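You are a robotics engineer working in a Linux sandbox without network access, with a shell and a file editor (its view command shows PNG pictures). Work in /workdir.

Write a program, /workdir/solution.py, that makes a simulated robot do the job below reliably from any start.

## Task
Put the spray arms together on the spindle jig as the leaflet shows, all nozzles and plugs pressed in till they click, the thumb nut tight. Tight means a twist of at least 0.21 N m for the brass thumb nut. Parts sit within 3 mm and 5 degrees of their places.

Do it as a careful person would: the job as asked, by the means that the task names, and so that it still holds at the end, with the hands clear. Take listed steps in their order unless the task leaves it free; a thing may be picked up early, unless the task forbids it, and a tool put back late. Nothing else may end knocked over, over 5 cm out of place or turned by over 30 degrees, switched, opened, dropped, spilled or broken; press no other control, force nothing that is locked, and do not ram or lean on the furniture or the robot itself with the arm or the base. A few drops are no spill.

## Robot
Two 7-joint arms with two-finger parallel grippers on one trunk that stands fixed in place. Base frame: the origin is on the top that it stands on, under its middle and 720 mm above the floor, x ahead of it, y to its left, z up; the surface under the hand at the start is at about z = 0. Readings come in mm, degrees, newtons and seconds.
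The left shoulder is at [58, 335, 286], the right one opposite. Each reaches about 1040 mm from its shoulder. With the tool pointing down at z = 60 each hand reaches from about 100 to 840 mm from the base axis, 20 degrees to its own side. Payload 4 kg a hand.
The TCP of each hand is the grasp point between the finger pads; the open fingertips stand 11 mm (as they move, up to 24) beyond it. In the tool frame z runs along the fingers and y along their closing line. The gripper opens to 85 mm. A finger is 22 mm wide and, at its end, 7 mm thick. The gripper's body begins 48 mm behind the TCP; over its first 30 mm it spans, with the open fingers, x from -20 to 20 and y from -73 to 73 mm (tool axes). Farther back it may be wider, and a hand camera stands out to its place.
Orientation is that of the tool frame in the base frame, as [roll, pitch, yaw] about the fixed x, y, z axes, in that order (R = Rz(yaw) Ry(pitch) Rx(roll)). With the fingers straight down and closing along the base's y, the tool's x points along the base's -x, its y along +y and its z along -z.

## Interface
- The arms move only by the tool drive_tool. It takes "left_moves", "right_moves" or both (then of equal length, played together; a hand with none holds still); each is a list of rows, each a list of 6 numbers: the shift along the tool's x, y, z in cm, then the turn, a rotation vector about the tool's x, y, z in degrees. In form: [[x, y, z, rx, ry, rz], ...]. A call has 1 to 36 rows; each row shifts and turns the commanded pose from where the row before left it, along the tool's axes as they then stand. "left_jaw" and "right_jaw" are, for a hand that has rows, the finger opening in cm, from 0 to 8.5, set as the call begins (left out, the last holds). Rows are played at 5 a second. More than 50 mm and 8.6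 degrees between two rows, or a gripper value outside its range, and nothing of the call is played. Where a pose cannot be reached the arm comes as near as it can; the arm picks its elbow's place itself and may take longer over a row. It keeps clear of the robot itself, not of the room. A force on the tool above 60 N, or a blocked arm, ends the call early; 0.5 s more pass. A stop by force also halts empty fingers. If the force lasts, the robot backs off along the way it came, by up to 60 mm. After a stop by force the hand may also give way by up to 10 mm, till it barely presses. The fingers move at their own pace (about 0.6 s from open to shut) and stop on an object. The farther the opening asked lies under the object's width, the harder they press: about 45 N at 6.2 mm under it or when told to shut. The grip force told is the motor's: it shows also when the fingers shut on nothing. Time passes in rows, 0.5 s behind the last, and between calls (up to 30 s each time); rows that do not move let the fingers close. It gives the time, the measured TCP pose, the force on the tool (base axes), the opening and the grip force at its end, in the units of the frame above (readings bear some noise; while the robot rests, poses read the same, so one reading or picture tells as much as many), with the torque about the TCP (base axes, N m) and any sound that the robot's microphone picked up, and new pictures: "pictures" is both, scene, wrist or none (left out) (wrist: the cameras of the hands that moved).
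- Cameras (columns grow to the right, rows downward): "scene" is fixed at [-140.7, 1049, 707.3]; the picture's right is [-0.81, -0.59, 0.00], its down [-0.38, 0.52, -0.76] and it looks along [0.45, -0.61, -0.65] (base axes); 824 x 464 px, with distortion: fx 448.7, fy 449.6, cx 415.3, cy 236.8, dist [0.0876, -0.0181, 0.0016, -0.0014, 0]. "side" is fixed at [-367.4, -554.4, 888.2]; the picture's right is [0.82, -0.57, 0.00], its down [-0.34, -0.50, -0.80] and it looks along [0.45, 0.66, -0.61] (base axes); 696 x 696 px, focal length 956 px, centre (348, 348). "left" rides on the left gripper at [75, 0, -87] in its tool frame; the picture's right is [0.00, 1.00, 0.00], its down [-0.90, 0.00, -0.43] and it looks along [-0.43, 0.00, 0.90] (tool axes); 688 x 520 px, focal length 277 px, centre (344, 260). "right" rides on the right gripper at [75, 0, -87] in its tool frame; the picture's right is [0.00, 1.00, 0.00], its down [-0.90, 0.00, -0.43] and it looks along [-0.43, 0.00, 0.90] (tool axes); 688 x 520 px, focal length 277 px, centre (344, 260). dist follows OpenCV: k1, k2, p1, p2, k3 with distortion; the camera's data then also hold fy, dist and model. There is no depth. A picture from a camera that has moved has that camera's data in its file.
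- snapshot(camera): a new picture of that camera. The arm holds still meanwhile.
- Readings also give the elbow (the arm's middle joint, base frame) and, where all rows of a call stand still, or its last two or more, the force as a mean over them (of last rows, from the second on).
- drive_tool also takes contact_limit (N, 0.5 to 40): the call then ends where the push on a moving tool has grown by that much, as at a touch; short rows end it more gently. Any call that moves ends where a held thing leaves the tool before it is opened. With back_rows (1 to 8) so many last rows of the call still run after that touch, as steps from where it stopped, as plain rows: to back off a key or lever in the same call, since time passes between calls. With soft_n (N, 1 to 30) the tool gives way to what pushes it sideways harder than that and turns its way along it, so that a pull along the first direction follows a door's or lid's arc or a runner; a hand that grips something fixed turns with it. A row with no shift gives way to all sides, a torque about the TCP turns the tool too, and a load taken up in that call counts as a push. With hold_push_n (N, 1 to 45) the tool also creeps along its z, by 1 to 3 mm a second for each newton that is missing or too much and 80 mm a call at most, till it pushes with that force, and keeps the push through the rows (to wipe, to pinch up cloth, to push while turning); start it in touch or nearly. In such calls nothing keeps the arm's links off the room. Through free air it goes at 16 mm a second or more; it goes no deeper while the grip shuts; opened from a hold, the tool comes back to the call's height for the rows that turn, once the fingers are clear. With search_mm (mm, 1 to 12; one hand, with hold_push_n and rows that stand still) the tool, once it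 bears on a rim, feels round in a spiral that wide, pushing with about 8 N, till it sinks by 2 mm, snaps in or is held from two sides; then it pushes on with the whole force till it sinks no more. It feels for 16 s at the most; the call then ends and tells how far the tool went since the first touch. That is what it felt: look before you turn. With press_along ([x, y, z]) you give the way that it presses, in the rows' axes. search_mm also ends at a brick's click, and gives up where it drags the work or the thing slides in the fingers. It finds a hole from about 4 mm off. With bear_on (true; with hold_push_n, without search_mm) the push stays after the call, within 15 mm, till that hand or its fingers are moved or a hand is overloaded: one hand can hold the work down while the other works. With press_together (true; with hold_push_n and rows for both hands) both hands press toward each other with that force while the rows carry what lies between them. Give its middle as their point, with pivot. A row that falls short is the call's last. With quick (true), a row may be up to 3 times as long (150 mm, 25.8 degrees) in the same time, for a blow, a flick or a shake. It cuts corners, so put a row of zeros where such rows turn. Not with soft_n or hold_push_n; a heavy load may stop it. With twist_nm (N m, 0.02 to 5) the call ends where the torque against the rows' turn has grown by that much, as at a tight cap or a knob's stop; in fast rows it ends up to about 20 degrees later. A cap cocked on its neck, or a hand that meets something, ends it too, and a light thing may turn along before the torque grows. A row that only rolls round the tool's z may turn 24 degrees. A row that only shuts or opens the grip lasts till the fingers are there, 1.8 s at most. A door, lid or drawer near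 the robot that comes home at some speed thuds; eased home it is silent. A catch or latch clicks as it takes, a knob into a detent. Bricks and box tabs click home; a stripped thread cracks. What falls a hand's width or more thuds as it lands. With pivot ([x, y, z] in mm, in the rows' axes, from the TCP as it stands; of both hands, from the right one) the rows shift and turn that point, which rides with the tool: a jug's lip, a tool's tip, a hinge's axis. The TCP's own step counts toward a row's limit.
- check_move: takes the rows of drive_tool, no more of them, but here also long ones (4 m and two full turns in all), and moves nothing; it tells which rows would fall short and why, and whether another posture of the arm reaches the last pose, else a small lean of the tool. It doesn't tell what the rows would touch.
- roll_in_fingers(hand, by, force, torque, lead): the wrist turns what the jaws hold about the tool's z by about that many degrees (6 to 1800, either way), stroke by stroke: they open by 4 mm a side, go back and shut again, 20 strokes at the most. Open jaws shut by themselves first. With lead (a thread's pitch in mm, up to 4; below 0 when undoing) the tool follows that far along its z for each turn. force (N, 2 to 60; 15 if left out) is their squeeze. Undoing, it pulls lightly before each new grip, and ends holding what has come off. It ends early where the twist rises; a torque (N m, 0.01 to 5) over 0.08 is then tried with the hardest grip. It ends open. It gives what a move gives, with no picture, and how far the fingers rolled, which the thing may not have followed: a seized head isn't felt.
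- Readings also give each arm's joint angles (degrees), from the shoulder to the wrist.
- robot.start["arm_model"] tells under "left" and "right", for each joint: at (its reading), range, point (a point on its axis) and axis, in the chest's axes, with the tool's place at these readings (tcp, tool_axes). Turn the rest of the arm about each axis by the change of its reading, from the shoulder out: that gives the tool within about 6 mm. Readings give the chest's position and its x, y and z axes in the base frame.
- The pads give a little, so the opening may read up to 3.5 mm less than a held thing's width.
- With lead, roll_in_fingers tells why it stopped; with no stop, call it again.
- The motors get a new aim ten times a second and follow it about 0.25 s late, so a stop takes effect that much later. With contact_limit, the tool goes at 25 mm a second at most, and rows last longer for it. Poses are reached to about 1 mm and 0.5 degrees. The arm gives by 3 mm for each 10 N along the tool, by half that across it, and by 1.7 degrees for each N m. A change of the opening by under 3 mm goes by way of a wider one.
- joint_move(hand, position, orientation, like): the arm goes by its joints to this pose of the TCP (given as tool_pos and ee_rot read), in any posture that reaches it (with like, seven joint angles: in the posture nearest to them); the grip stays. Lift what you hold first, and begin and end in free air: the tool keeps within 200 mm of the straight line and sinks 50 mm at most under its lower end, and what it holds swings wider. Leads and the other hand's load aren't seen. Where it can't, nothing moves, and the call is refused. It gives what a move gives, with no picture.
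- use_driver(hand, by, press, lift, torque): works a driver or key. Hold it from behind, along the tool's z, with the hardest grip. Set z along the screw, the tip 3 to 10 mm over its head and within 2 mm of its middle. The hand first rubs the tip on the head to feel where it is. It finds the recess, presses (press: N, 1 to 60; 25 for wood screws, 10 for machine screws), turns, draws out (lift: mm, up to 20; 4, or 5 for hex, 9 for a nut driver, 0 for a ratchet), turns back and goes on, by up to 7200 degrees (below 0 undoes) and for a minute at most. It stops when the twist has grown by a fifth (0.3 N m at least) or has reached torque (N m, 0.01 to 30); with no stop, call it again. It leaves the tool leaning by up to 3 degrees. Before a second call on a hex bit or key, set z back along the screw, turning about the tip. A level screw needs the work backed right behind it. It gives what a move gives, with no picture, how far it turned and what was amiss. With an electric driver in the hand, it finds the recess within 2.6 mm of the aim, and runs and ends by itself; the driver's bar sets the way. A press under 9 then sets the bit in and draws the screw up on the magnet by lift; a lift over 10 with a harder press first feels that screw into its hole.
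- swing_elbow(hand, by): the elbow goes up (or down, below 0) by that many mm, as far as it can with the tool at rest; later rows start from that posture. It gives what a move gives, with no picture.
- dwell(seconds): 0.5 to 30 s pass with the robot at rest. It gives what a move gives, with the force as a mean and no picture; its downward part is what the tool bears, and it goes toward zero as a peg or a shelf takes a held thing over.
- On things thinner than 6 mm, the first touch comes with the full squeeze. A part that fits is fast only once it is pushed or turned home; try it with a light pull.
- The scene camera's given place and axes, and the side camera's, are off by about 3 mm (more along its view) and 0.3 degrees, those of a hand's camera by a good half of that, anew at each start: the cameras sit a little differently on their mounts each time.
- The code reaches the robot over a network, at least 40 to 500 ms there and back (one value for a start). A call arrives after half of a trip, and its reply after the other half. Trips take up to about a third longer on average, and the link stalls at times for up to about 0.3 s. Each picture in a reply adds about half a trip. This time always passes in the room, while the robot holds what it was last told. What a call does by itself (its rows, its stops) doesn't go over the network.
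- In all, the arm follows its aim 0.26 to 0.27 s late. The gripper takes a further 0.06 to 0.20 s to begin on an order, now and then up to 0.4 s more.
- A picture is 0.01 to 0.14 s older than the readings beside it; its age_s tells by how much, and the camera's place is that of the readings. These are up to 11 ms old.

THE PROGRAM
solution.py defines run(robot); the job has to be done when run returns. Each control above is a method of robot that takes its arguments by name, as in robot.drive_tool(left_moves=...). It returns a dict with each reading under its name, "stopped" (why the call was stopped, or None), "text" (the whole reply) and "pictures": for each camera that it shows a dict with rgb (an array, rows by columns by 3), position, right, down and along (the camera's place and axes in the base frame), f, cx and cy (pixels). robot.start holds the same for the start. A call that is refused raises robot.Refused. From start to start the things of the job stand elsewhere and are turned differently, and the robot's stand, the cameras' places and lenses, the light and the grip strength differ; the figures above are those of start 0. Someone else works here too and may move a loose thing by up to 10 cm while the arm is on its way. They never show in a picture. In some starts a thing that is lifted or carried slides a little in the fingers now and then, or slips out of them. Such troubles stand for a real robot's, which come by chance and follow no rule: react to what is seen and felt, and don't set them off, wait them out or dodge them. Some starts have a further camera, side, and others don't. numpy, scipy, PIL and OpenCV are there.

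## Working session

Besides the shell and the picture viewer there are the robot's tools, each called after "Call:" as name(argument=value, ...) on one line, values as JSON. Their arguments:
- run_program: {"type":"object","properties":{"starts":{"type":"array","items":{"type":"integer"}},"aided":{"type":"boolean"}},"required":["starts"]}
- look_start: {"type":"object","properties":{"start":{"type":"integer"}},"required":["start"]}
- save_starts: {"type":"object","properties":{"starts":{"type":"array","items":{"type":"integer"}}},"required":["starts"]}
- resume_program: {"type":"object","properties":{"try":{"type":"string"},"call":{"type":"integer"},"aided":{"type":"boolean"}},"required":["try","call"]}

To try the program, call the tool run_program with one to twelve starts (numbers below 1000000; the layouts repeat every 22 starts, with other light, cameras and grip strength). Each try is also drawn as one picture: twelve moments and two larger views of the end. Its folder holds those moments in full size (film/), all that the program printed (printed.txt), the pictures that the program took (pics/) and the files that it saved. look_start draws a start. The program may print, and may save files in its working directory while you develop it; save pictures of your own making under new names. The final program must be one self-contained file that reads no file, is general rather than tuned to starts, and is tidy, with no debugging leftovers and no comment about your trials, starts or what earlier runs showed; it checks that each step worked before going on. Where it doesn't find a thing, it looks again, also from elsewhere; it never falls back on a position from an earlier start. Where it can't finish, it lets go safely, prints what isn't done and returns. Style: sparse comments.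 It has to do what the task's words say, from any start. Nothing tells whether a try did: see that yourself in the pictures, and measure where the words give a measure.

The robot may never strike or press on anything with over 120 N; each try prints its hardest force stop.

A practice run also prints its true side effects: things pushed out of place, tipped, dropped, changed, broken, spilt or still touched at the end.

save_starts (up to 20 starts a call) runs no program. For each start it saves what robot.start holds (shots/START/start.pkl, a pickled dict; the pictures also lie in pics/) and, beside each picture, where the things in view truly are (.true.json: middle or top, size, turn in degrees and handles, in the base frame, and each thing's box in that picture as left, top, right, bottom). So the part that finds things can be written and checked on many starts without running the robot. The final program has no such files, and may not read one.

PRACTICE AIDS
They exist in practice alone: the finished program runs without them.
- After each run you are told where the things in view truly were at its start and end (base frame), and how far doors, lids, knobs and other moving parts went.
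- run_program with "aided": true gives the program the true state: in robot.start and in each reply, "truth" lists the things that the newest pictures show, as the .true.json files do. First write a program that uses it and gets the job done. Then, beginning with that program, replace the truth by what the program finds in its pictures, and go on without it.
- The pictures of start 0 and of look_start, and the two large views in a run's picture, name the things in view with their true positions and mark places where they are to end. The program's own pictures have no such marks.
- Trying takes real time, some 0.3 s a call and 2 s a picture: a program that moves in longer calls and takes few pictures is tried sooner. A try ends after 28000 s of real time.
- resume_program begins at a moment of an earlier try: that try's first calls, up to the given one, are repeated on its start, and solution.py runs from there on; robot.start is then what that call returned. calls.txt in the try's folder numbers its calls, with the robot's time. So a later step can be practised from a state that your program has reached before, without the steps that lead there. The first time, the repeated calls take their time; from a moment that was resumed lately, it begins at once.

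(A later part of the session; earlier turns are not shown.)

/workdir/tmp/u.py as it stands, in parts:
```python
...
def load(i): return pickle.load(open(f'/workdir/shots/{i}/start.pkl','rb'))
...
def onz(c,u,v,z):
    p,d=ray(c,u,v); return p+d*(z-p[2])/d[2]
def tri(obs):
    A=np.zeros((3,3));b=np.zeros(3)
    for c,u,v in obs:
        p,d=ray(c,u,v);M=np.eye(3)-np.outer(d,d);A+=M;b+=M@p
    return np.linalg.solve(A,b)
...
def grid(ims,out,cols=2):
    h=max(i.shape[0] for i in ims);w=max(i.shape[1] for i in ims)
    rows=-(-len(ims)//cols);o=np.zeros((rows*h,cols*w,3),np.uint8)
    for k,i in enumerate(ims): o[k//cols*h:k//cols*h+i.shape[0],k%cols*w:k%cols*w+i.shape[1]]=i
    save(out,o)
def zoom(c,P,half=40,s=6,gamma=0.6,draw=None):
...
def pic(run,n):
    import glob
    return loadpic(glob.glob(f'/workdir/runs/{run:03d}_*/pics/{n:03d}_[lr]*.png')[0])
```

View /workdir/tmp/a.png

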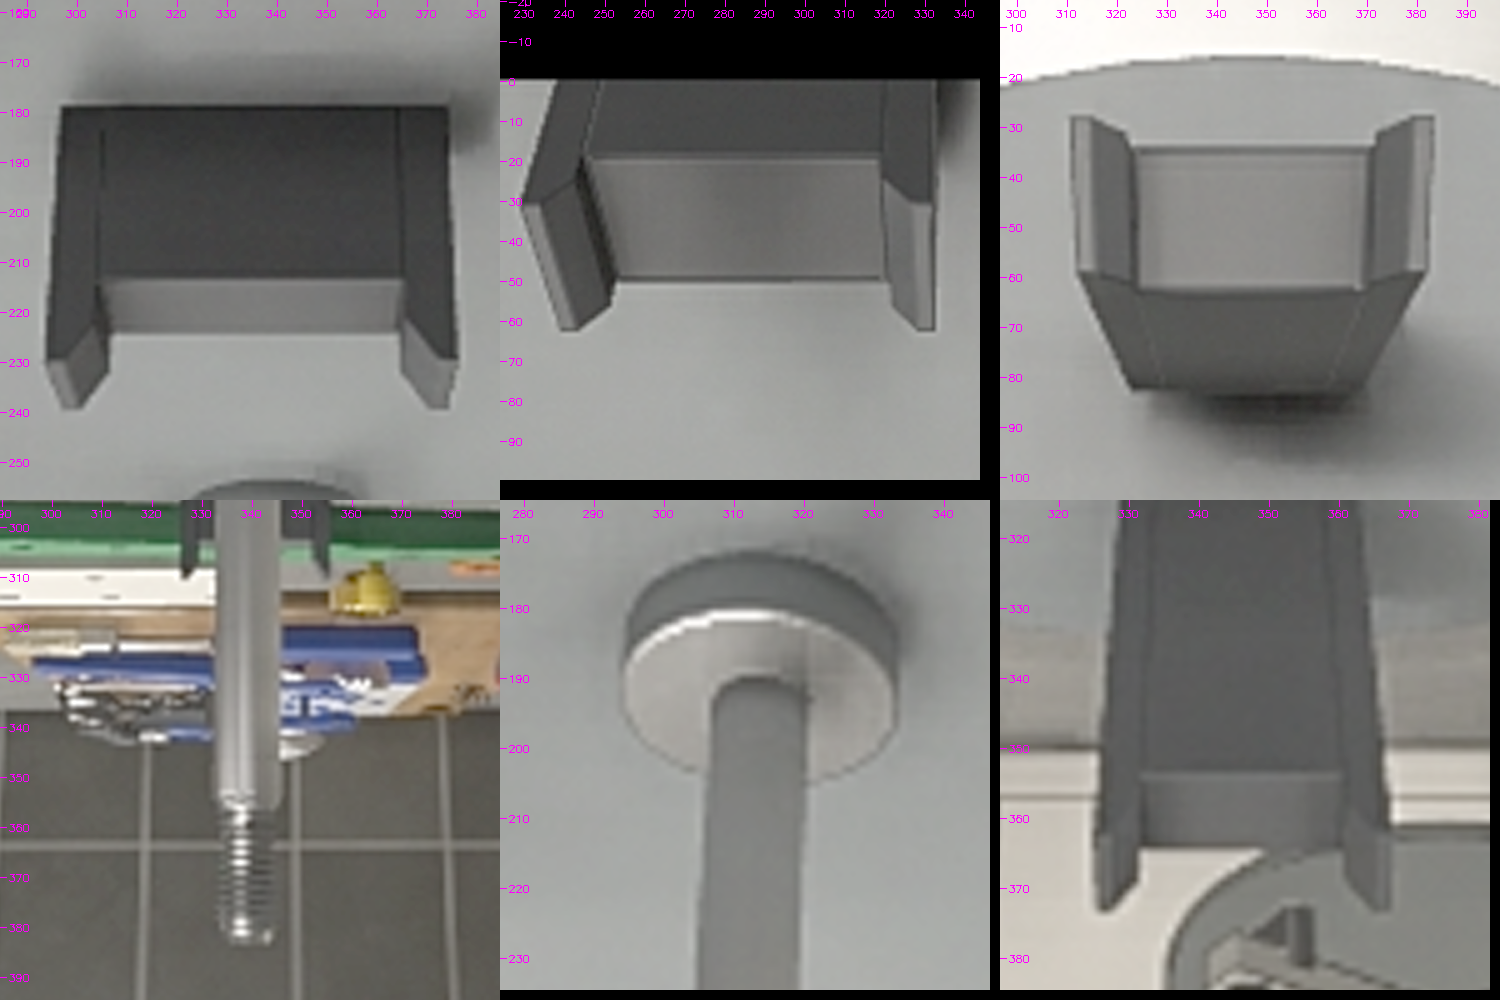

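```bash
cd /workdir/tmp; python3 - <<'E'
from u import *
np.set_printoptions(precision=1,suppress=True)
a=pic(4,32);b=pic(4,33);c=pic(3,24)
for n,p,q in [('ear',(294,230),(229.5,31)),('ear',(376,230),(331.5,30.5)),('earfar',(297,239.5),(239.5,62)),('earfar',(375,239.5),(332.5,62)),('seat',(305,213.5),(245,19)),('seat',(365,213.5),(319,18.5)),('seatfar',(306,224),(252,50)),('seatfar',(364,224),(320,50))]:
    print(n,tri([(b,*p),(a,*q)]))
for z in (6,8,10): print(z,onz(b,297,179,z),onz(b,374,179,z), onz(c,323,82.5,z),onz(c,369,82.5,z))
for z in (74,76,78,80): print(z,onz(c,324,62.5,z),onz(c,369,62.5,z),onz(c,324,34,z),onz(c,331.5,353.5,z),onz(c,360.5,353.5,z),onz(c,331.5,364.5,z))
for z in (84,86,88): print(z,onz(c,312,59,z),onz(c,381.5,59,z),onz(c,311,28,z))
print(tri([(a,314,192.5),(c,346.5,215),(b,339.5,265)]))
for z in (8,): print(onz(c,346,16,z),onz(c,161,180,z),onz(c,531,180,z))
E
```

```text
ear [274.5 450.9  38.9]
ear [315.  451.2  39.1]
earfar [274.3 439.2  38.8]
earfar [315.3 439.5  39.1]
seat [279.4 450.7  29.7]
seat [309.7 451.   29.9]
seatfar [278.6 439.1  29.7]
seatfar [309.7 439.4  30. ]
6 [273.6 446.3   6. ] [315.7 446.2   6. ] [194.5 303.2   6. ] [194.5 337.2   6. ]
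8 [274.2 449.1   8. ] [315.3 449.    8. ] [194.8 303.3   8. ] [194.8 337.1   8. ]
10 [274.7 451.9  10. ] [315.  451.8  10. ] [195.  303.4  10. ] [195.  336.9  10. ]
74 [194.6 308.3  74. ] [194.6 331.6  74. ] [182.8 308.6  74. ] [392.5 308.2  74. ] [392.6 332.1  74. ] [404.7 308.   74. ]
76 [195.  308.4  76. ] [195.  331.4  76. ] [183.3 308.7  76. ] [390.6 308.3  76. ] [390.7 331.9  76. ] [402.6 308.1  76. ]
78 [195.3 308.5  78. ] [195.4 331.3  78. ] [183.8 308.9  78. ] [388.7 308.5  78. ] [388.7 331.7  78. ] [400.5 308.2  78. ]
80 [195.7 308.6  80. ] [195.7 331.1  80. ] [184.3 309.   80. ] [386.8 308.6  80. ] [386.8 331.6  80. ] [398.5 308.3  80. ]
84 [195.  303.1  84. ] [195.  336.8  84. ] [183.1 303.2  84. ]
86 [195.4 303.2  86. ] [195.4 336.6  86. ] [183.6 303.4  86. ]
88 [195.8 303.4  88. ] [195.8 336.4  88. ] [184.1 303.6  88. ]
[294.2 320.3  14.3]
[156.6 320.1   8. ] [264.3 165.    8. ] [264.5 476.    8. ]
```

```bash
cd /workdir/tmp; python3 - <<'E'
from u import *
from scipy.spatial.transform import Rotation as Rot
np.set_printoptions(precision=2,suppress=True,linewidth=200)
ims=[]
for i in range(0,22):
    d=load(i);s=''
    for h in ('left','right'):
        c=d['pictures'][h];R=Rot.from_euler('xyz',d[h+'_ee_rot'],degrees=True).as_matrix()
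        A=np.array([c['right'],c['down'],c['along']]).T
        N=np.array([[0,1,0],[-.9026,0,-.4305],[-.4305,0,.9026]]).T
        s+=f"{R.T@(c['position']-d[h+'_tool_pos'])} {np.degrees(Rot.from_matrix(N.T@R.T@A).as_rotvec())}  "
    if i<8: print(i,s)
    if i<12: ims.append(zoom(d['pictures']['left'],(230,315),30,4))
grid(ims,'a.png',6)
E
```

```text
0 [ 75.2  -0.1 -87.3] [ 0.01  0.08 -0.04]  [ 74.7  -0.4 -86.8] [ 0.03  0.07 -0.05]  
1 [ 75.1  -0.3 -87.2] [-0.05  0.02 -0.  ]  [ 75.2   0.7 -87. ] [-0.01  0.01 -0.01]  
2 [ 75.2   0.3 -87.2] [0.05 0.04 0.02]  [ 75.6   0.2 -87.1] [0.03 0.04 0.02]  
3 [ 74.8  -0.4 -87.4] [-0.03 -0.08 -0.09]  [ 74.8   0.5 -86.8] [-0.04 -0.04 -0.08]  
4 [ 75.15  -0.1  -87.33] [-0.04  0.04 -0.04]  [ 74.4  -0.4 -87. ] [-0.08  0.02 -0.04]  
5 [ 74.8  -0.1 -87.2] [0.07 0.09 0.01]  [ 75.1    0.55 -86.8 ] [0.13 0.07 0.01]  
6 [ 74.7   -0.15 -87.2 ] [ 0.03  0.1  -0.05]  [ 75.4   0.4 -86.7] [ 0.03  0.09 -0.01]  
7 [ 75.   -0.4 -87.3] [ 0.02 -0.1  -0.02]  [ 74.6   0.6 -87.1] [ 0.03 -0.11 -0.03]  
```

View /workdir/tmp/a.png

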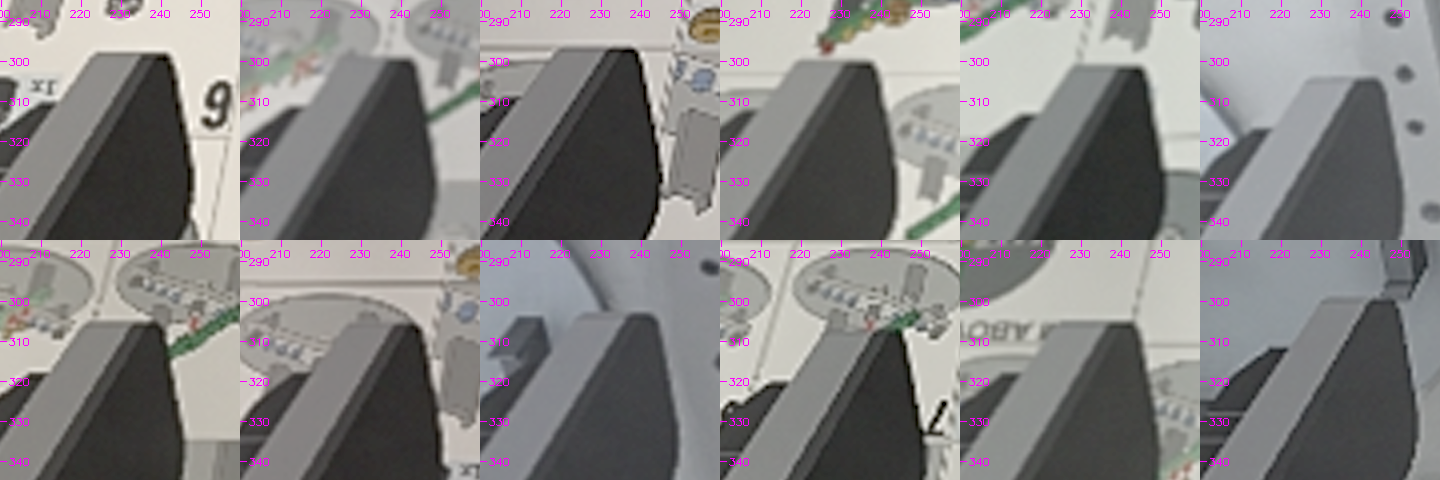

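```bash
mkdir -p /workdir/src; cd /workdir/src; cat > a_base.py <<'E'
"""Assemble the spray arm set on its spindle jig, in the leaflet's order (mm, degrees, N)."""
import itertools

import cv2
import numpy as np
from scipy import ndimage
from scipy.spatial.transform import Rotation

EX, EY, UP = np.eye(3)


def turn(vector):
    return Rotation.from_rotvec(vector, degrees=True).as_matrix()


def turn_of(matrix):
    return Rotation.from_matrix(matrix).as_rotvec(degrees=True)


def about_z(angle):
    c, s = np.cos(np.radians(angle)), np.sin(np.radians(angle))
    return np.array([[c, -s, 0], [s, c, 0], [0, 0, 1]])


def about_y(angle):
    c, s = np.cos(np.radians(angle)), np.sin(np.radians(angle))
    return np.array([[c, 0, s], [0, 1, 0], [-s, 0, c]])


def tool_axes(yaw, tilt=0.0):
    """Fingers down; the camera looks toward yaw, and a tilt above 0 leans the fingers that way."""
    return about_z(yaw) @ about_y(-tilt) @ np.diag([-1.0, 1.0, -1.0])


def heading(vector):
    return np.degrees(np.arctan2(vector[1], vector[0]))


def wrap(angle, period=360):
    return (angle + period / 2) % period - period / 2


def norm(vector):
    return np.linalg.norm(vector, axis=-1)


def at_height(point, z):
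    return np.array([point[0], point[1], z], float)


def circle(radius, z, centre=(0, 0), count=32):
    a = np.arange(count) * 2 * np.pi / count
    return np.c_[centre[0] + radius * np.cos(a), centre[1] + radius * np.sin(a), np.full(count, z)]


def box(xs, ys, zs):
    return np.array(list(itertools.product(xs, ys, zs)), float)
E
cat > ../tmp/efit.py <<'E'
import sys; sys.path.insert(0,'/workdir/src')
from a_base import *
from u import *
np.set_printoptions(precision=2,suppress=True,linewidth=200)
class V:
    def __init__(s,c):
        s.c=c;s.rgb=c['rgb'];s.p0=c['position'];A=np.array([c['right'],c['down'],c['along']]).T
        U,_,Vt=np.linalg.svd(A);s.A0=U@Vt
        s.img=cv2.GaussianBlur(s.rgb.astype(np.float32),(0,0),0.6)
    def project(s,P,m):
        A=s.A0@turn(m[3:]);p=s.p0+s.A0@m[:3]
        Q=(P-p)@A
        return Q[...,:2]/np.maximum(Q[...,2:],5)*s.c['f']+[343.5,259.5]
    def free(s,uv):
        u,v=uv.T
        return (u>4)&(u<683)&(v>4)&((v<288)|((v<425)&(abs(u-344)<85)))
def hull_samples(uv,step):
    h=cv2.convexHull(uv.astype(np.float32),returnPoints=False,clockwise=False).ravel()
    a,b=h,np.roll(h,-1);L=norm(uv[b]-uv[a]);c=np.r_[0,np.cumsum(L)]
    n=int(np.clip(c[-1]/step,8,160));s=(np.arange(n)+.5)*c[-1]/n
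    k=np.clip(np.searchsorted(c,s)-1,0,len(h)-1);t=(s-c[k])/np.maximum(L[k],1e-6)
    d=(uv[b]-uv[a])[k]/np.maximum(L[k],1e-6)[:,None]
    return a[k],b[k],t[:,None],np.c_[d[:,1],-d[:,0]],uv[h]
def inside(poly,uv,margin):
    d=np.roll(poly,-1,0)-poly;n=np.c_[d[:,1],-d[:,0]]/np.maximum(norm(d),1e-6)[:,None]
    return ((uv[:,None]-poly)*n).sum(2).max(1)<margin
def fit(views,model,x0,sig,reaches=(5,4,3,2,2,1.5),mount=None,msig=1,show=None):
    # model(x)-> list of (points, polarity, occluded_by_indices)
    x=np.r_[x0,np.zeros(6) if mount is None else mount].astype(float);xp=x.copy();sig=np.r_[sig,np.r_[2,2,2,.3,.3,.3]*msig]
    for reach in reaches:
        B=model(x[:-6]);obs=[]
        for vi,v in enumerate(views):
            S=[hull_samples(v.project(b[0],x[-6:]),2.5) for b in B]
            for bi,(b,(i,j,t,n,poly)) in enumerate(zip(B,S)):
                if b[1] is None: continue
                uv=v.project(b[0][i]*(1-t)+b[0][j]*t,x[-6:]);ok=v.free(uv)
                for o in b[2]:
                    if o!=bi: ok&=~inside(S[o][4],uv,0.7)
                if not ok.any(): continue
                i,j,t,n,uv=i[ok],j[ok],t[ok],n[ok],uv[ok]
                s=np.arange(-reach-1,reach+1.01,.25);g=(uv[:,None]+s[:,None]*n[:,None]).astype(np.float32)
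                pr=cv2.remap(v.img,g[...,0],g[...,1],cv2.INTER_CUBIC);d=pr[:,4:]-pr[:,:-4];s=s[2:-2]
                gr=norm(d)/1.73 if b[1]==0 else d.mean(2)*b[1]
                k=(gr*np.exp(-.5*(s/reach/1.2)**2)).argmax(1);r=np.arange(len(k));good=(k>0)&(k<len(s)-1)&(gr[r,k]>4);k=np.clip(k,1,len(s)-2)
                y0,y1,y2=gr[r,k-1],gr[r,k],gr[r,k+1];e=s[k]+.25*np.clip(.5*(y0-y2)/np.minimum(y0-2*y1+y2,-1e-3),-2,2)
                obs.append((vi,bi,i[good],j[good],t[good],n[good],(uv+e[:,None]*n)[good]))
        def res(x):
            B=model(x[:-6]);return np.concatenate([((views[vi].project(B[bi][0][i]*(1-t)+B[bi][0][j]*t,x[-6:])-q)*n).sum(1) for vi,bi,i,j,t,n,q in obs])
        r=res(x);J=np.array([(res(x+.01*e)-r)/.01 for e in np.eye(len(x))]).T;dx=np.zeros(len(x))
        for _ in range(6):
            w=1/(1+((r+J@dx)/(reach*.25))**2)/.25
            H=J.T@(J*w[:,None])+np.diag(1/sig**2);dx=-np.linalg.solve(H,J.T@(w*r)+(x-xp)/sig**2)
        x+=dx
    r=res(x);k=0;per={}
    for o in obs: per.setdefault(o[0],[]).append(r[k:k+len(o[2])]);k+=len(o[2])
    print('median abs res per view',np.array([np.median(abs(np.concatenate(p))) for p in per.values()]))
    return x,np.sqrt(np.diag(np.linalg.inv(H)))
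E
cat > ../tmp/fj.py <<'E'
from efit import *
names='x y yaw a b h lowd lowt lowout lowtop hid hit hiout hitop colr colz spr spz z0'.split()
def model(x):
    X,Y,yaw,a,b,h,ld,lt,lo,lz,hd,ht,ho,hz,cr,cz,sr,sz,z0=x
    B=[circle(1,h,count=96)*[a,b,1],circle(cr,cz),np.r_[circle(sr,cz),circle(sr,sz)],np.r_[circle(5,sz),circle(5,120)]]
    for ang,d,t,o,z in ((0,hd,ht,ho,hz),(180,hd,ht,ho,hz),(90,ld,lt,lo,lz),(270,ld,lt,lo,lz)):
        xs=(d-t/2,d+t/2);R=about_z(ang).T
        B.append(box(xs,(-o,o),(h,z-9))@R)
        for s in (1,-1): B.append(np.r_[box(xs,(s*o,s*(o-5)),(z-9,z-6)),box(xs,(s*o,s*(o-1.5)),(z,))]@R)
    B=[p@about_z(yaw).T+[X,Y,z0] for p in B];n=len(B)
    return [(B[0],0,range(1,n)),(B[1],0,range(2,n)),(B[2],0,range(3,n)),(B[3],None,[])]+[(B[k],1,[2,3]+list(range(4,n))) for k in range(4,n)]
views=[V(pic(3,k)) for k in (21,23,24,25,27)]+[V(pic(4,k)) for k in (26,27,29,30,32,33,37,52)]
x0=[294,320,0,137,156,10,125,12,20.5,39,104,12,17,85,16,18,6,97,0]
x,s=fit(views,model,x0,[5]*18+[.01])
for n,a,b in zip(names+list('xyzXYZ'),x,s): print(n,round(a,2),round(b,2),end='; ')
x1=x
print()
for v in views:
    x,s=fit([v],model,x1[:-6],[5,5,2]+[1e-4]*15+[5],mount=x1[-6:],msig=1e-4,reaches=(2,2,1.5));print(x[[0,1,2,18]])
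E
cd ../tmp; python3 fj.py | paste - - 
```

```text
median abs res per view [0.45 0.17 0.2  0.23 0.52 0.22 0.27 0.23 0.16 0.16 0.29 0.14 0.21]	x 294.58 0.02; y 319.92 0.01; yaw 0.05 0.01; a 135.31 0.03; b 157.53 0.03; h 10.32 0.05; lowd 124.16 0.02; lowt 11.81 0.04; lowout 20.38 0.02; lowtop 40.77 0.06; hid 103.13 0.02; hit 11.86 0.03; hiout 16.73 0.02; hitop 86.85 0.07; colr 16.68 0.02; colz 19.11 0.08; spr 5.93 0.02; spz 96.47 0.49; z0 0.0 0.01; x -0.22 0.03; y 0.9 0.05; z 0.49 0.05; X -0.22 0.01; Y -0.07 0.01; Z 0.06 0.01; 
median abs res per view [0.18]	[294.27 320.41   0.07   0.38]
median abs res per view [0.16]	[294.52 319.91   0.04  -0.11]
median abs res per view [0.18]	[294.68 319.99   0.02   0.2 ]
median abs res per view [0.22]	[294.47 319.96   0.11   0.28]
median abs res per view [0.18]	[293.86 321.34   0.32   2.24]
median abs res per view [0.2]	[294.64 319.91   0.08  -0.3 ]
median abs res per view [0.21]	[294.5  319.7   -0.02  -0.18]
median abs res per view [0.2]	[294.63 319.78   0.06  -0.01]
median abs res per view [0.14]	[294.55 319.95   0.05  -0.03]
median abs res per view [0.15]	[294.59 319.91   0.07   0.08]
median abs res per view [0.24]	[294.62 320.16   0.02  -0.1 ]
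median abs res per view [0.16]	[294.53 319.99   0.04   0.06]
median abs res per view [0.16]	[294.46 319.64   0.03   0.  ]
```

```bash
cd /workdir/tmp; python3 - <<'E'
from u import *
a=pic(3,32);b=pic(3,31);c=pic(4,43);d=pic(4,42);e=pic(3,30)
grid([zoom(a,(478,579,12),35,4),zoom(b,(478,579,12),23,6),zoom(b,(429,641,12),28,5),zoom(a,(429,641,24),70,2),zoom(a,(541,581,6),35,4),zoom(a,(609,636,14),28,5),
zoom(c,(343,-10,12),28,5),zoom(c,(307,240),46,3),zoom(d,(238,168),46,3),zoom(d,(385,10,5),35,4),zoom(d,(479,47,12),28,5),zoom(pic(4,32),(479,47,12),14,10)],'a.png',6)
E
```

```text
(no output)
```

View /workdir/tmp/a.png

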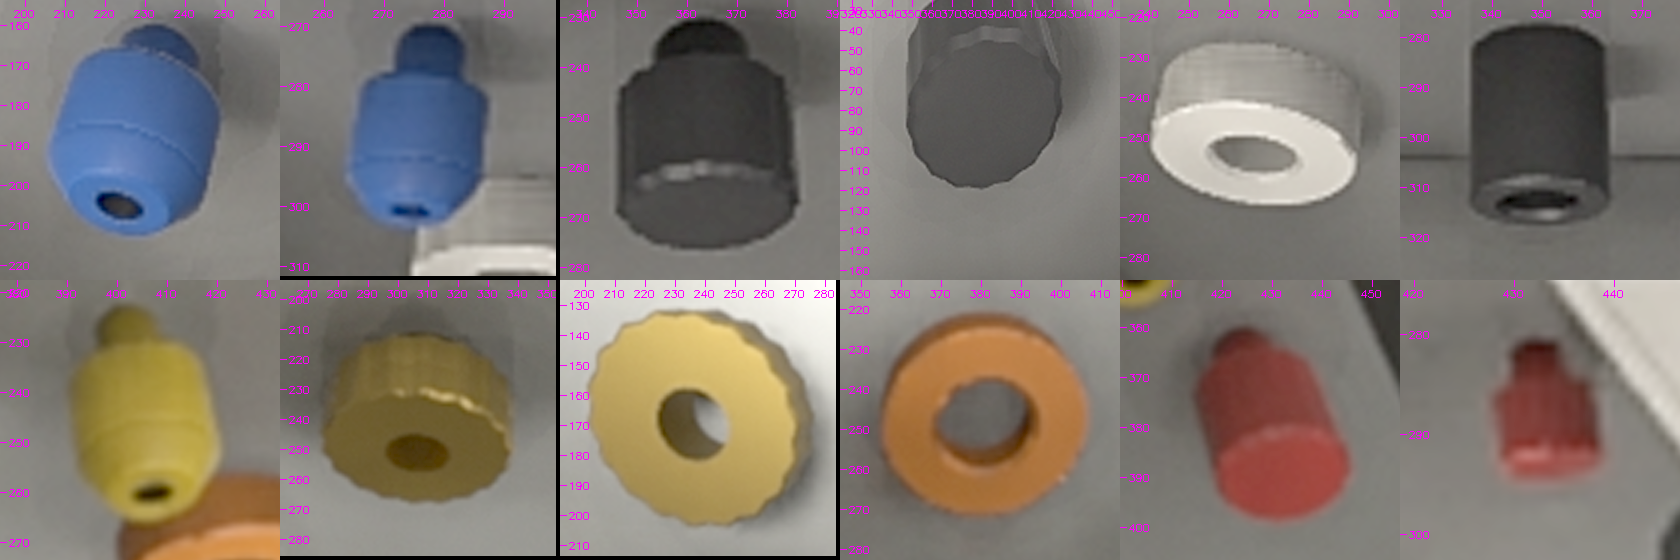

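```bash
cd /workdir/tmp; cat > fp.py <<'E'
from efit import *
mL=np.array([-.22,.9,.49,-.22,-.07,.06])
def peg(x):
    X,Y,rs,hs,rh,hh,rt,ht=x
    B=[np.r_[circle(rs-.7,0),circle(rs,.7),circle(rs,hs)],np.r_[circle(rh,hs),circle(rh,hh),circle(rt,ht)]]
    B=[p+[X,Y,0] for p in B]
    return [(B[0],0,[1]),(B[1],0,[])]
VL=[V(pic(3,k)) for k in (28,30,31,32)]
print('nozzle',fit([VL[0],VL[2],VL[3]],peg,[478,579,4.5,9,8,20,5.3,24],[3]*8,mount=mL,msig=1e-3,reaches=(3,2,2,1.5,1.5))[0][:8])
print('plug',fit(VL,peg,[429,641,6,9,10.5,23,9.7,24],[3]*5+[.1,.1,3],mount=mL,msig=1e-3,reaches=(3,2,2,1.5,1.5))[0][:8])
def ring(x):
    X,Y,r,h,ri=x
    return [(np.r_[circle(r,0),circle(r,h)]+[X,Y,0],0,[]),(circle(ri,h)+[X,Y,0],0,[])]
print('bush',fit([VL[0],VL[1],VL[3]],ring,[541,581,16,12,6.5],[3]*5,mount=mL,msig=1e-3,reaches=(3,2,2,1.5,1.5))[0][:5])
VR=[V(pic(4,k)) for k in (42,43,44)]
x=fit(VR[:2],peg,[343,-10,3.5,8,7,19,4.5,23],[3]*8,msig=1e-3,reaches=(4,3,2,2,1.5,1.5))[0];print('rn',x)
print('sp',fit(VR[:1],peg,[479,47,5,8,9,22,8.2,23],[3]*5+[.1,.1,.1],msig=1e-3,reaches=(4,3,2,2,1.5,1.5))[0][:8])
p=tri([(VR[0].c,235,169.5),(VR[1].c,307,251)]);print(p)
print('nut',fit(VR[:2],ring,[p[0],p[1],17,p[2],5.5],[3]*5,msig=1e-3,reaches=(4,3,2,2,1.5,1.5))[0][:5])
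def rect(v,c,yaw,z,m,S=4.5,L=165,W=28):
    a,b=np.meshgrid(np.arange(-L*S,L*S)/S,np.arange(-W*S,W*S)/S)
    P=np.stack([a,b,0*a+z],-1)@about_z(yaw).T+[c[0],c[1],0]
    uv=v.project(P,m).astype(np.float32);im=cv2.remap(v.rgb,uv[...,0],uv[...,1],cv2.INTER_CUBIC)
    for k in range(-160,161,10):
        x=int((k+L)*S);cv2.line(im,(x,0),(x,10),(255,0,255));cv2.putText(im,str(k),(x-12,20),0,0.35,(255,0,255))
    for k in range(-25,26,5): cv2.line(im,(0,int((k+W)*S)),(14 if k%10==0 else 7,int((k+W)*S)),(255,0,255))
    return im
grid([rect(V(pic(3,25)),(205,538),4,18,mL),rect(V(pic(3,27)),(205,538),4,18,mL),rect(V(pic(3,24)),(298,86),-8,15,mL),rect(VR[2],(298,86),-8,15,np.zeros(6))],'a.png',1)
E
python3 fp.py | grep -v median
```

```text
nozzle [477.6  579.4    4.11   8.68   7.88  19.72   4.99  23.49]
plug [428.34 640.88   5.13   8.95  10.23  22.96   9.69  23.67]
bush [541.18 580.37  16.13  10.64   6.43]
rn [343.21  -9.71   3.58   7.37   6.92  17.07   4.06  21.19  -0.     0.    -0.    -0.     0.    -0.  ]
sp [476.55  47.11   3.63   9.2    8.73  22.     8.19  22.98]
[342.1  -59.25  15.81]
nut [342.5  -59.25  15.32  15.76   5.27]
```

View /workdir/tmp/a.png

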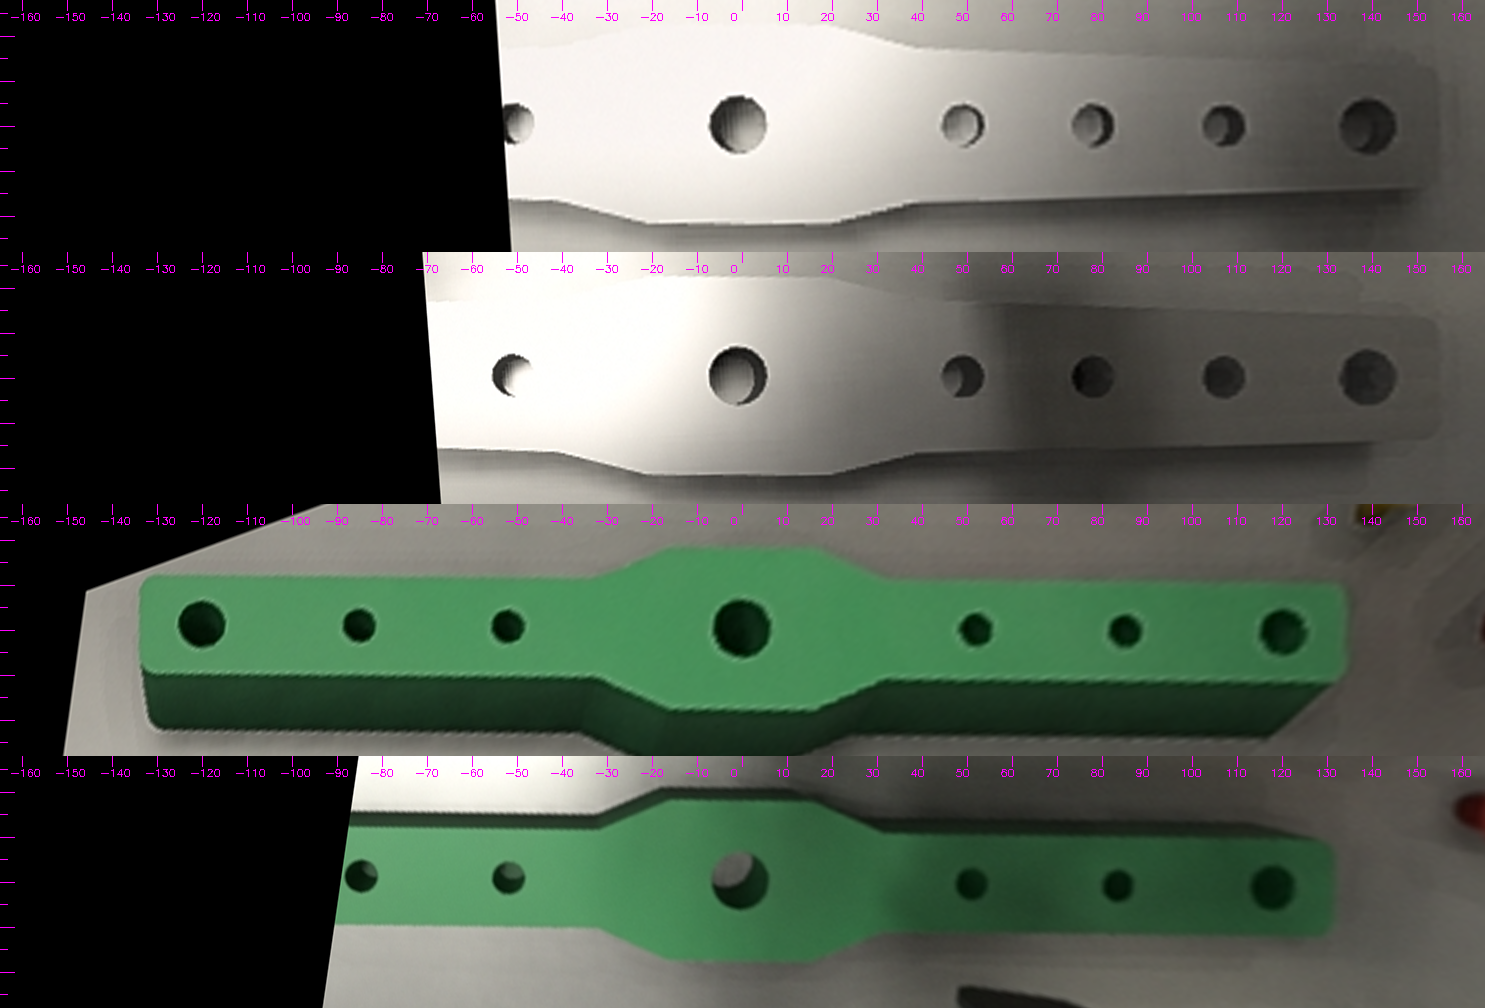

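```bash
cd /workdir
cat > tmp/kin.py <<'E'
import sys; sys.path.insert(0,'/workdir/src')
from a_base import *
from u import *
np.set_printoptions(precision=1,suppress=True,linewidth=200)
d=load(0)
def fk(m,q):
    R=np.eye(3);t=np.zeros(3);pts=[];ax=[]
    for a0,p,a,qq in zip(m['at'],m['point'],m['axis'],q):
        p=np.array(p);a=np.array(a)/norm(np.array(a));pts.append(R@p+t+[0,0,285.9]);ax.append(R@a)
        r=turn(a*(qq-a0));t=t+R@(p-r@p);R=R@r
    return R@m['tcp']+t+[0,0,285.9],R@np.array(m['tool_axes']).T,np.array(pts),np.array(ax)
if __name__=='__main__':
  for h in ('left','right'):
    p,R,pts,ax=fk(d['arm_model'][h],np.zeros(7));print(h,p,R.tolist().__repr__()[:0],R,np.c_[pts,ax],sep='\n')
  print(fk(d['arm_model']['left'],[1.2, 29.0, -45.9, 131.4, -77.5, -44.2, -128.6])[0],[493.8, 158.5, 160.0])
  print(fk(d['arm_model']['left'],[-43.4, 44.2, 18.0, 111.8, -34.0, 73.1, -4.3])[0],[299.5,460,89.7])
  P=d['pictures']
  print('pole base',onz(P['side'],340,628,0),'bracket', tri([(P['side'],272,585),(P['scene'],667,186)]),tri([(P['side'],338,560),(P['scene'],632,170)]), tri([(P['side'],395,527),(P['scene'],598,170)]))
E
cd tmp; python3 kin.py
```

```text
left
[  59.9  328.6 1330.5]

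[[-1.  0. -0.]
 [-0. -1. -0.]
 [-0. -0.  1.]]
[[  60.   330.   157.6    0.     0.    -1. ]
 [  60.   335.4  285.9   -0.     1.     0. ]
 [  59.9  341.8  496.3    0.     0.     1. ]
 [  60.   335.3  706.7   -0.     1.     0. ]
 [  59.9  329.   915.1   -0.     0.     1. ]
 [  59.9  328.8 1021.    -0.     1.     0. ]
 [  59.9  328.7 1188.4   -0.    -0.     1. ]]
right
[  60.1 -328.8 1330.6]

[[-1.  0.  0.]
 [-0. -1. -0.]
 [ 0. -0.  1.]]
[[  60.  -330.   157.6    0.     0.     1. ]
 [  60.  -335.4  285.9   -0.     1.     0. ]
 [  60.  -341.7  496.2   -0.    -0.    -1. ]
 [  60.  -335.4  706.7   -0.     1.     0. ]
 [  60.1 -329.   915.1   -0.     0.    -1. ]
 [  60.  -328.9 1021.1   -0.     1.     0. ]
 [  60.1 -328.7 1188.6   -0.     0.    -1. ]]
[493.8 159.2 159.6] [493.8, 158.5, 160.0]
[299.6 459.9  89.6] [299.5, 460, 89.7]
pole base [-4.  -8.6  0. ] bracket [-84.7   1.5 115.4] [ -8.  -11.9 119.8] [ 68.7   0.7 104. ]
```

```bash
cd /workdir; cat > lib1.py <<'E'
import pickle
def ik(side, p, R):
    S = np.array([60, 330 * side, 285.9]); w = p - 309.5 * R[:, 2] - S
    a, b = 420.8, 314.3; d = norm(w)
    q4 = np.degrees(np.arccos(np.clip((d * d - a * a - b * b) / (2 * a * b), -1, 1)))
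    q2 = np.degrees(np.arctan2(norm(w[:2]), w[2]) - np.arctan2(b * np.sin(np.radians(q4)), a + b * np.cos(np.radians(q4))))
    M = (about_z(heading(w)) @ about_y(q2 + q4)).T @ R @ np.diag([-1, -1, 1])
    q = np.array([-heading(w), q2, 0, q4, heading(M[:, 2]), np.degrees(np.arccos(M[2, 2])), heading([-M[2, 0], M[2, 1]])])
    return q * [side, 1, side, 1, side, 1, side]
LOG = []
class Hand:
    def __init__(s, robot, name):
        s.r, s.n = robot, name; s.side = 1 if name == 'left' else -1
        s.take(robot.start)
    def take(s, o, tag='', p=None, R=None):
        s.o = o
        s.p = np.array(o[s.n + '_tool_pos'], float)
        s.R = Rotation.from_euler('xyz', o[s.n + '_ee_rot'], degrees=True).as_matrix()
        s.f = np.array(o[s.n + '_ft_force']); s.gap = o[s.n + '_finger_gap']; s.q = o[s.n + '_joint angles']
        if tag:
            print(tag, s.n[0], s.p, '' if p is None else (s.p - p).round(1), '' if R is None else turn_of(s.R @ R.T).round(1), 'F', s.f, 'gap', s.gap, o[s.n + '_grasp_force'], np.round(s.q).astype(int), o['stopped'] or '', o['t'])
            extra = [l for l in o['text'].split('\n') if not l.startswith(('left_', 'right_', 't:', 'chest', 'left joints', 'right joints', 'truth'))]
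            if extra: print('   TEXT', extra)
        if s.n in o.get('pictures', {}):
            c = o['pictures'][s.n]
            if tag: print('   cam-tool', (s.R.T @ (c['position'] - s.p)).round(1))
        return o
    def rows(s, d, R, step=40):
        rv = turn_of(s.R.T @ R)
        n = int(max(1, np.ceil(norm(d) / step), np.ceil(norm(rv) / 8)))
        return [[float(x) for x in np.r_[(s.R @ turn(rv * i / n)).T @ d / n / 10, rv / n]] for i in range(n)]
    def go(s, p=None, R=None, step=40, rest=0, **kw):
        p = s.p if p is None else np.array(p, float); R = s.R if R is None else R
        rows = s.rows(p - s.p, R, step) + [[0] * 6] * rest
        if 'jaw' in kw: kw[s.n + '_jaw'] = kw.pop('jaw') / 10
        return s.take(s.r.drive_tool(**{s.n + '_moves': rows}, **kw), 'go', p, R)
    def shift(s, d, **kw): return s.go(s.p + d, **kw)
    def settle(s, p, R, tol=0.5):
        p = np.array(p, float)
        for i in range(4):
            if norm(s.p - p) < tol and norm(turn_of(s.R @ R.T)) < 0.4: break
            s.go(p, R)
    def jm(s, p, R):
        p = np.array(p, float); q = ik(s.side, p, R); print('like', q.round())
        return s.take(s.r.joint_move(hand=s.n, position=p.tolist(), orientation=Rotation.from_matrix(R).as_euler('xyz', degrees=True).tolist(), like=q.tolist()), 'jm', p, R)
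    def snap(s): return s.take(s.r.snapshot(camera=s.n), 'snap')
E
cat src/a_base.py lib1.py > solution.py; cat >> solution.py <<'E'

def run(robot):
    L = Hand(robot, 'left'); R = Hand(robot, 'right')
    R.jm([340, 20, 330], tool_axes(90, 20))
    R.go([340, 130, 330], tool_axes(90, 66))
    L.jm([340, 400, 190], tool_axes(180))
    R.snap(); L.snap()
    L.go(jaw=20, rest=2); R.snap()
    L.jm([340, 400, 190], tool_axes(90)); R.snap(); L.snap()
    L.go(jaw=85, rest=2); R.snap()
    L.jm([340, 400, 100 + 90], tool_axes(270)); R.snap(); L.snap()
    L.jm([250, 680, 200], tool_axes(200))
    R.go([340, 20, 330], tool_axes(90, 20))
    R.jm([200, -60, 200], tool_axes(180, 35)); R.snap()
    R.jm([100, -170, 200], tool_axes(100, 35)); R.snap()
    R.jm([350, -300, 300], tool_axes(180, 0)); R.snap()
    L.jm([420, 520, 150], tool_axes(200))
    for g in (0, 16, 32, 44, 85):
        L.go([420, 500 if g < 80 else 570, 35], tool_axes(180 if g < 80 else 90), jaw=g, rest=2)
        L.shift([0, 0, -30], contact_limit=3, step=2)
        L.take(robot.dwell(seconds=0.5), 'dwell')
        L.snap()
        L.shift([0, 0, 25])
        if g == 44: break
    L.go([420, 500, 45], tool_axes(180, -30), jaw=16, rest=2)
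    L.shift([0, 0, -30], contact_limit=3, step=2)
    L.take(robot.dwell(seconds=0.5), 'dwell')
    L.shift([0, 0, 25])
E
```

```text
(no output)
```

Call:
run_program(starts=[0])

```text
start 0: the program crashed; ended at 26 s after 4 calls; force stops 0; side effects: none; picture: runs/005_start0/film.png
truly, at the start (base frame, mm): wash arm middle [205.0, 538.0, 9.0], turned 4.0 degrees; rinse arm middle [298.0, 86.0, 8.0], turned -8.0 degrees; bearing bush middle [541.0, 581.0, 6.0], turned -140.0 degrees; spacer sleeve middle [609.0, 636.0, 14.0], turned -97.0 degrees; thrust ring middle [385.0, 10.0, 5.0], turned 40.0 degrees; wash nozzle middle [49.0, 638.0, 12.0], turned -171.0 degrees; wash nozzle middle [478.0, 579.0, 12.0], turned 77.0 degrees; wash nozzle middle [537.0, 737.0, 12.0], turned 3.0 degrees; large end plug middle [429.0, 641.0, 12.0], turned -106.0 degrees; wash nozzle middle [118.0, 695.0, 12.0], turned -39.0 degrees; wash nozzle middle [77.0, 744.0, 12.0], turned 91.0 degrees; wash nozzle middle [306.0, 774.0, 12.0], turned 154.0 degrees; large end plug middle [372.0, 741.0, 12.0], turned 174.0 degrees; rinse nozzle middle [343.0, -10.0, 12.0], turned 90.0 degrees; small end plug middle [73.0, -42.0, 12.0], turned 66.0 degrees; small end plug middle [479.0, 47.0, 12.0], turned -89.0 degrees
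truly, at the end (base frame, mm): wash arm middle [205.0, 538.0, 9.0], turned 4.0 degrees; rinse arm middle [298.0, 86.0, 8.0], turned -8.0 degrees; bearing bush middle [541.0, 581.0, 6.0], turned -140.0 degrees; spacer sleeve middle [609.0, 636.0, 14.0], turned -97.0 degrees; thrust ring middle [385.0, 10.0, 5.0], turned 40.0 degrees; wash nozzle middle [49.0, 638.0, 12.0], turned -171.0 degrees; wash nozzle middle [478.0, 579.0, 12.0], turned 77.0 degrees; wash nozzle middle [537.0, 737.0, 12.0], turned 3.0 degrees; large end plug middle [429.0, 641.0, 12.0], turned -106.0 degrees; wash nozzle middle [118.0, 695.0, 12.0], turned -39.0 degrees; wash nozzle middle [77.0, 744.0, 12.0], turned 91.0 degrees; wash nozzle middle [306.0, 774.0, 12.0], turned 154.0 degrees; large end plug middle [372.0, 741.0, 12.0], turned 174.0 degrees; rinse nozzle middle [343.0, -10.0, 12.0], turned 90.0 degrees; small end plug middle [73.0, -42.0, 12.0], turned 66.0 degrees; small end plug middle [479.0, 47.0, 12.0], turned -89.0 degrees
like [  41.    9.   -0.   96.  -17.   63. -125.]
jm r [340.1  19.6 330.3] [ 0.1 -0.4  0.3] [-0.1 -0.1  0.1] F [-0.3  0.1  0.9] gap 85.2 0.1 [  43    9    3   96  -17   63 -124]  13.8
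go r [340.2 131.2 328.5] [ 0.2  1.2 -1.5] [ 0.1 -0.  -0.1] F [-0.4 -0.1  0.2] gap 85.2 0.0 [ 22  18 -12 121 -96  47 -46]  16.3
like [-14.   7.   0. 124.   0.  49.  14.]
jm l [339.8 400.1 189.9] [-0.2  0.1 -0.1] [ 0.1  0.1 -0. ] F [ 0.5 -0.9 -0.1] gap 85.1 0.0 [-17   7  -3 124   1  50  14]  24.9
Traceback (most recent call last):
  File "solution.py", line 110, in run
    R.snap(); L.snap()
    ~~~~~~^^
  File "solution.py", line 103, in snap
    def snap(s): return s.take(s.r.snapshot(camera=s.n), 'snap')
                        ~~~~~~^^^^^^^^^^^^^^^^^^^^^^^^^^^^^^^^^^
  File "solution.py", line 74, in take
    s.p = np.array(o[s.n + '_tool_pos'], float)
                   ~^^^^^^^^^^^^^^^^^^^
KeyError: 'right_tool_pos'
```

```bash
cd /workdir/runs/005_start0; cat printed.txt | cut -c1-250; ls pics/*.png | tr '\n' ' '
```

```text
like [  41.    9.   -0.   96.  -17.   63. -125.]
jm r [340.1  19.6 330.3] [ 0.1 -0.4  0.3] [-0.1 -0.1  0.1] F [-0.3  0.1  0.9] gap 85.2 0.1 [  43    9    3   96  -17   63 -124]  13.8
go r [340.2 131.2 328.5] [ 0.2  1.2 -1.5] [ 0.1 -0.  -0.1] F [-0.4 -0.1  0.2] gap 85.2 0.0 [ 22  18 -12 121 -96  47 -46]  16.3
like [-14.   7.   0. 124.   0.  49.  14.]
jm l [339.8 400.1 189.9] [-0.2  0.1 -0.1] [ 0.1  0.1 -0. ] F [ 0.5 -0.9 -0.1] gap 85.1 0.0 [-17   7  -3 124   1  50  14]  24.9
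Traceback (most recent call last):
  File "solution.py", line 110, in run
    R.snap(); L.snap()
    ~~~~~~^^
  File "solution.py", line 103, in snap
    def snap(s): return s.take(s.r.snapshot(camera=s.n), 'snap')
                        ~~~~~~^^^^^^^^^^^^^^^^^^^^^^^^^^^^^^^^^^
  File "solution.py", line 74, in take
    s.p = np.array(o[s.n + '_tool_pos'], float)
                   ~^^^^^^^^^^^^^^^^^^^
KeyError: 'right_tool_pos'
pics/000_left.png pics/000_right.png pics/000_scene.png pics/000_side.png pics/006_right.png 
```

```bash
cd /workdir; sed -i "s/    def snap(s): return s.take(s.r.snapshot(camera=s.n), 'snap')/    def snap(s):\n        c = s.r.snapshot(camera=s.n)['pictures'][s.n]; print('   snap', s.n, (s.R.T @ (c['position'] - s.p)).round(1), (c['position'] - s.p - s.R @ [75, 0, -87]).round(1)); return c/" lib1.py solution.py
```

```text
(no output)
```

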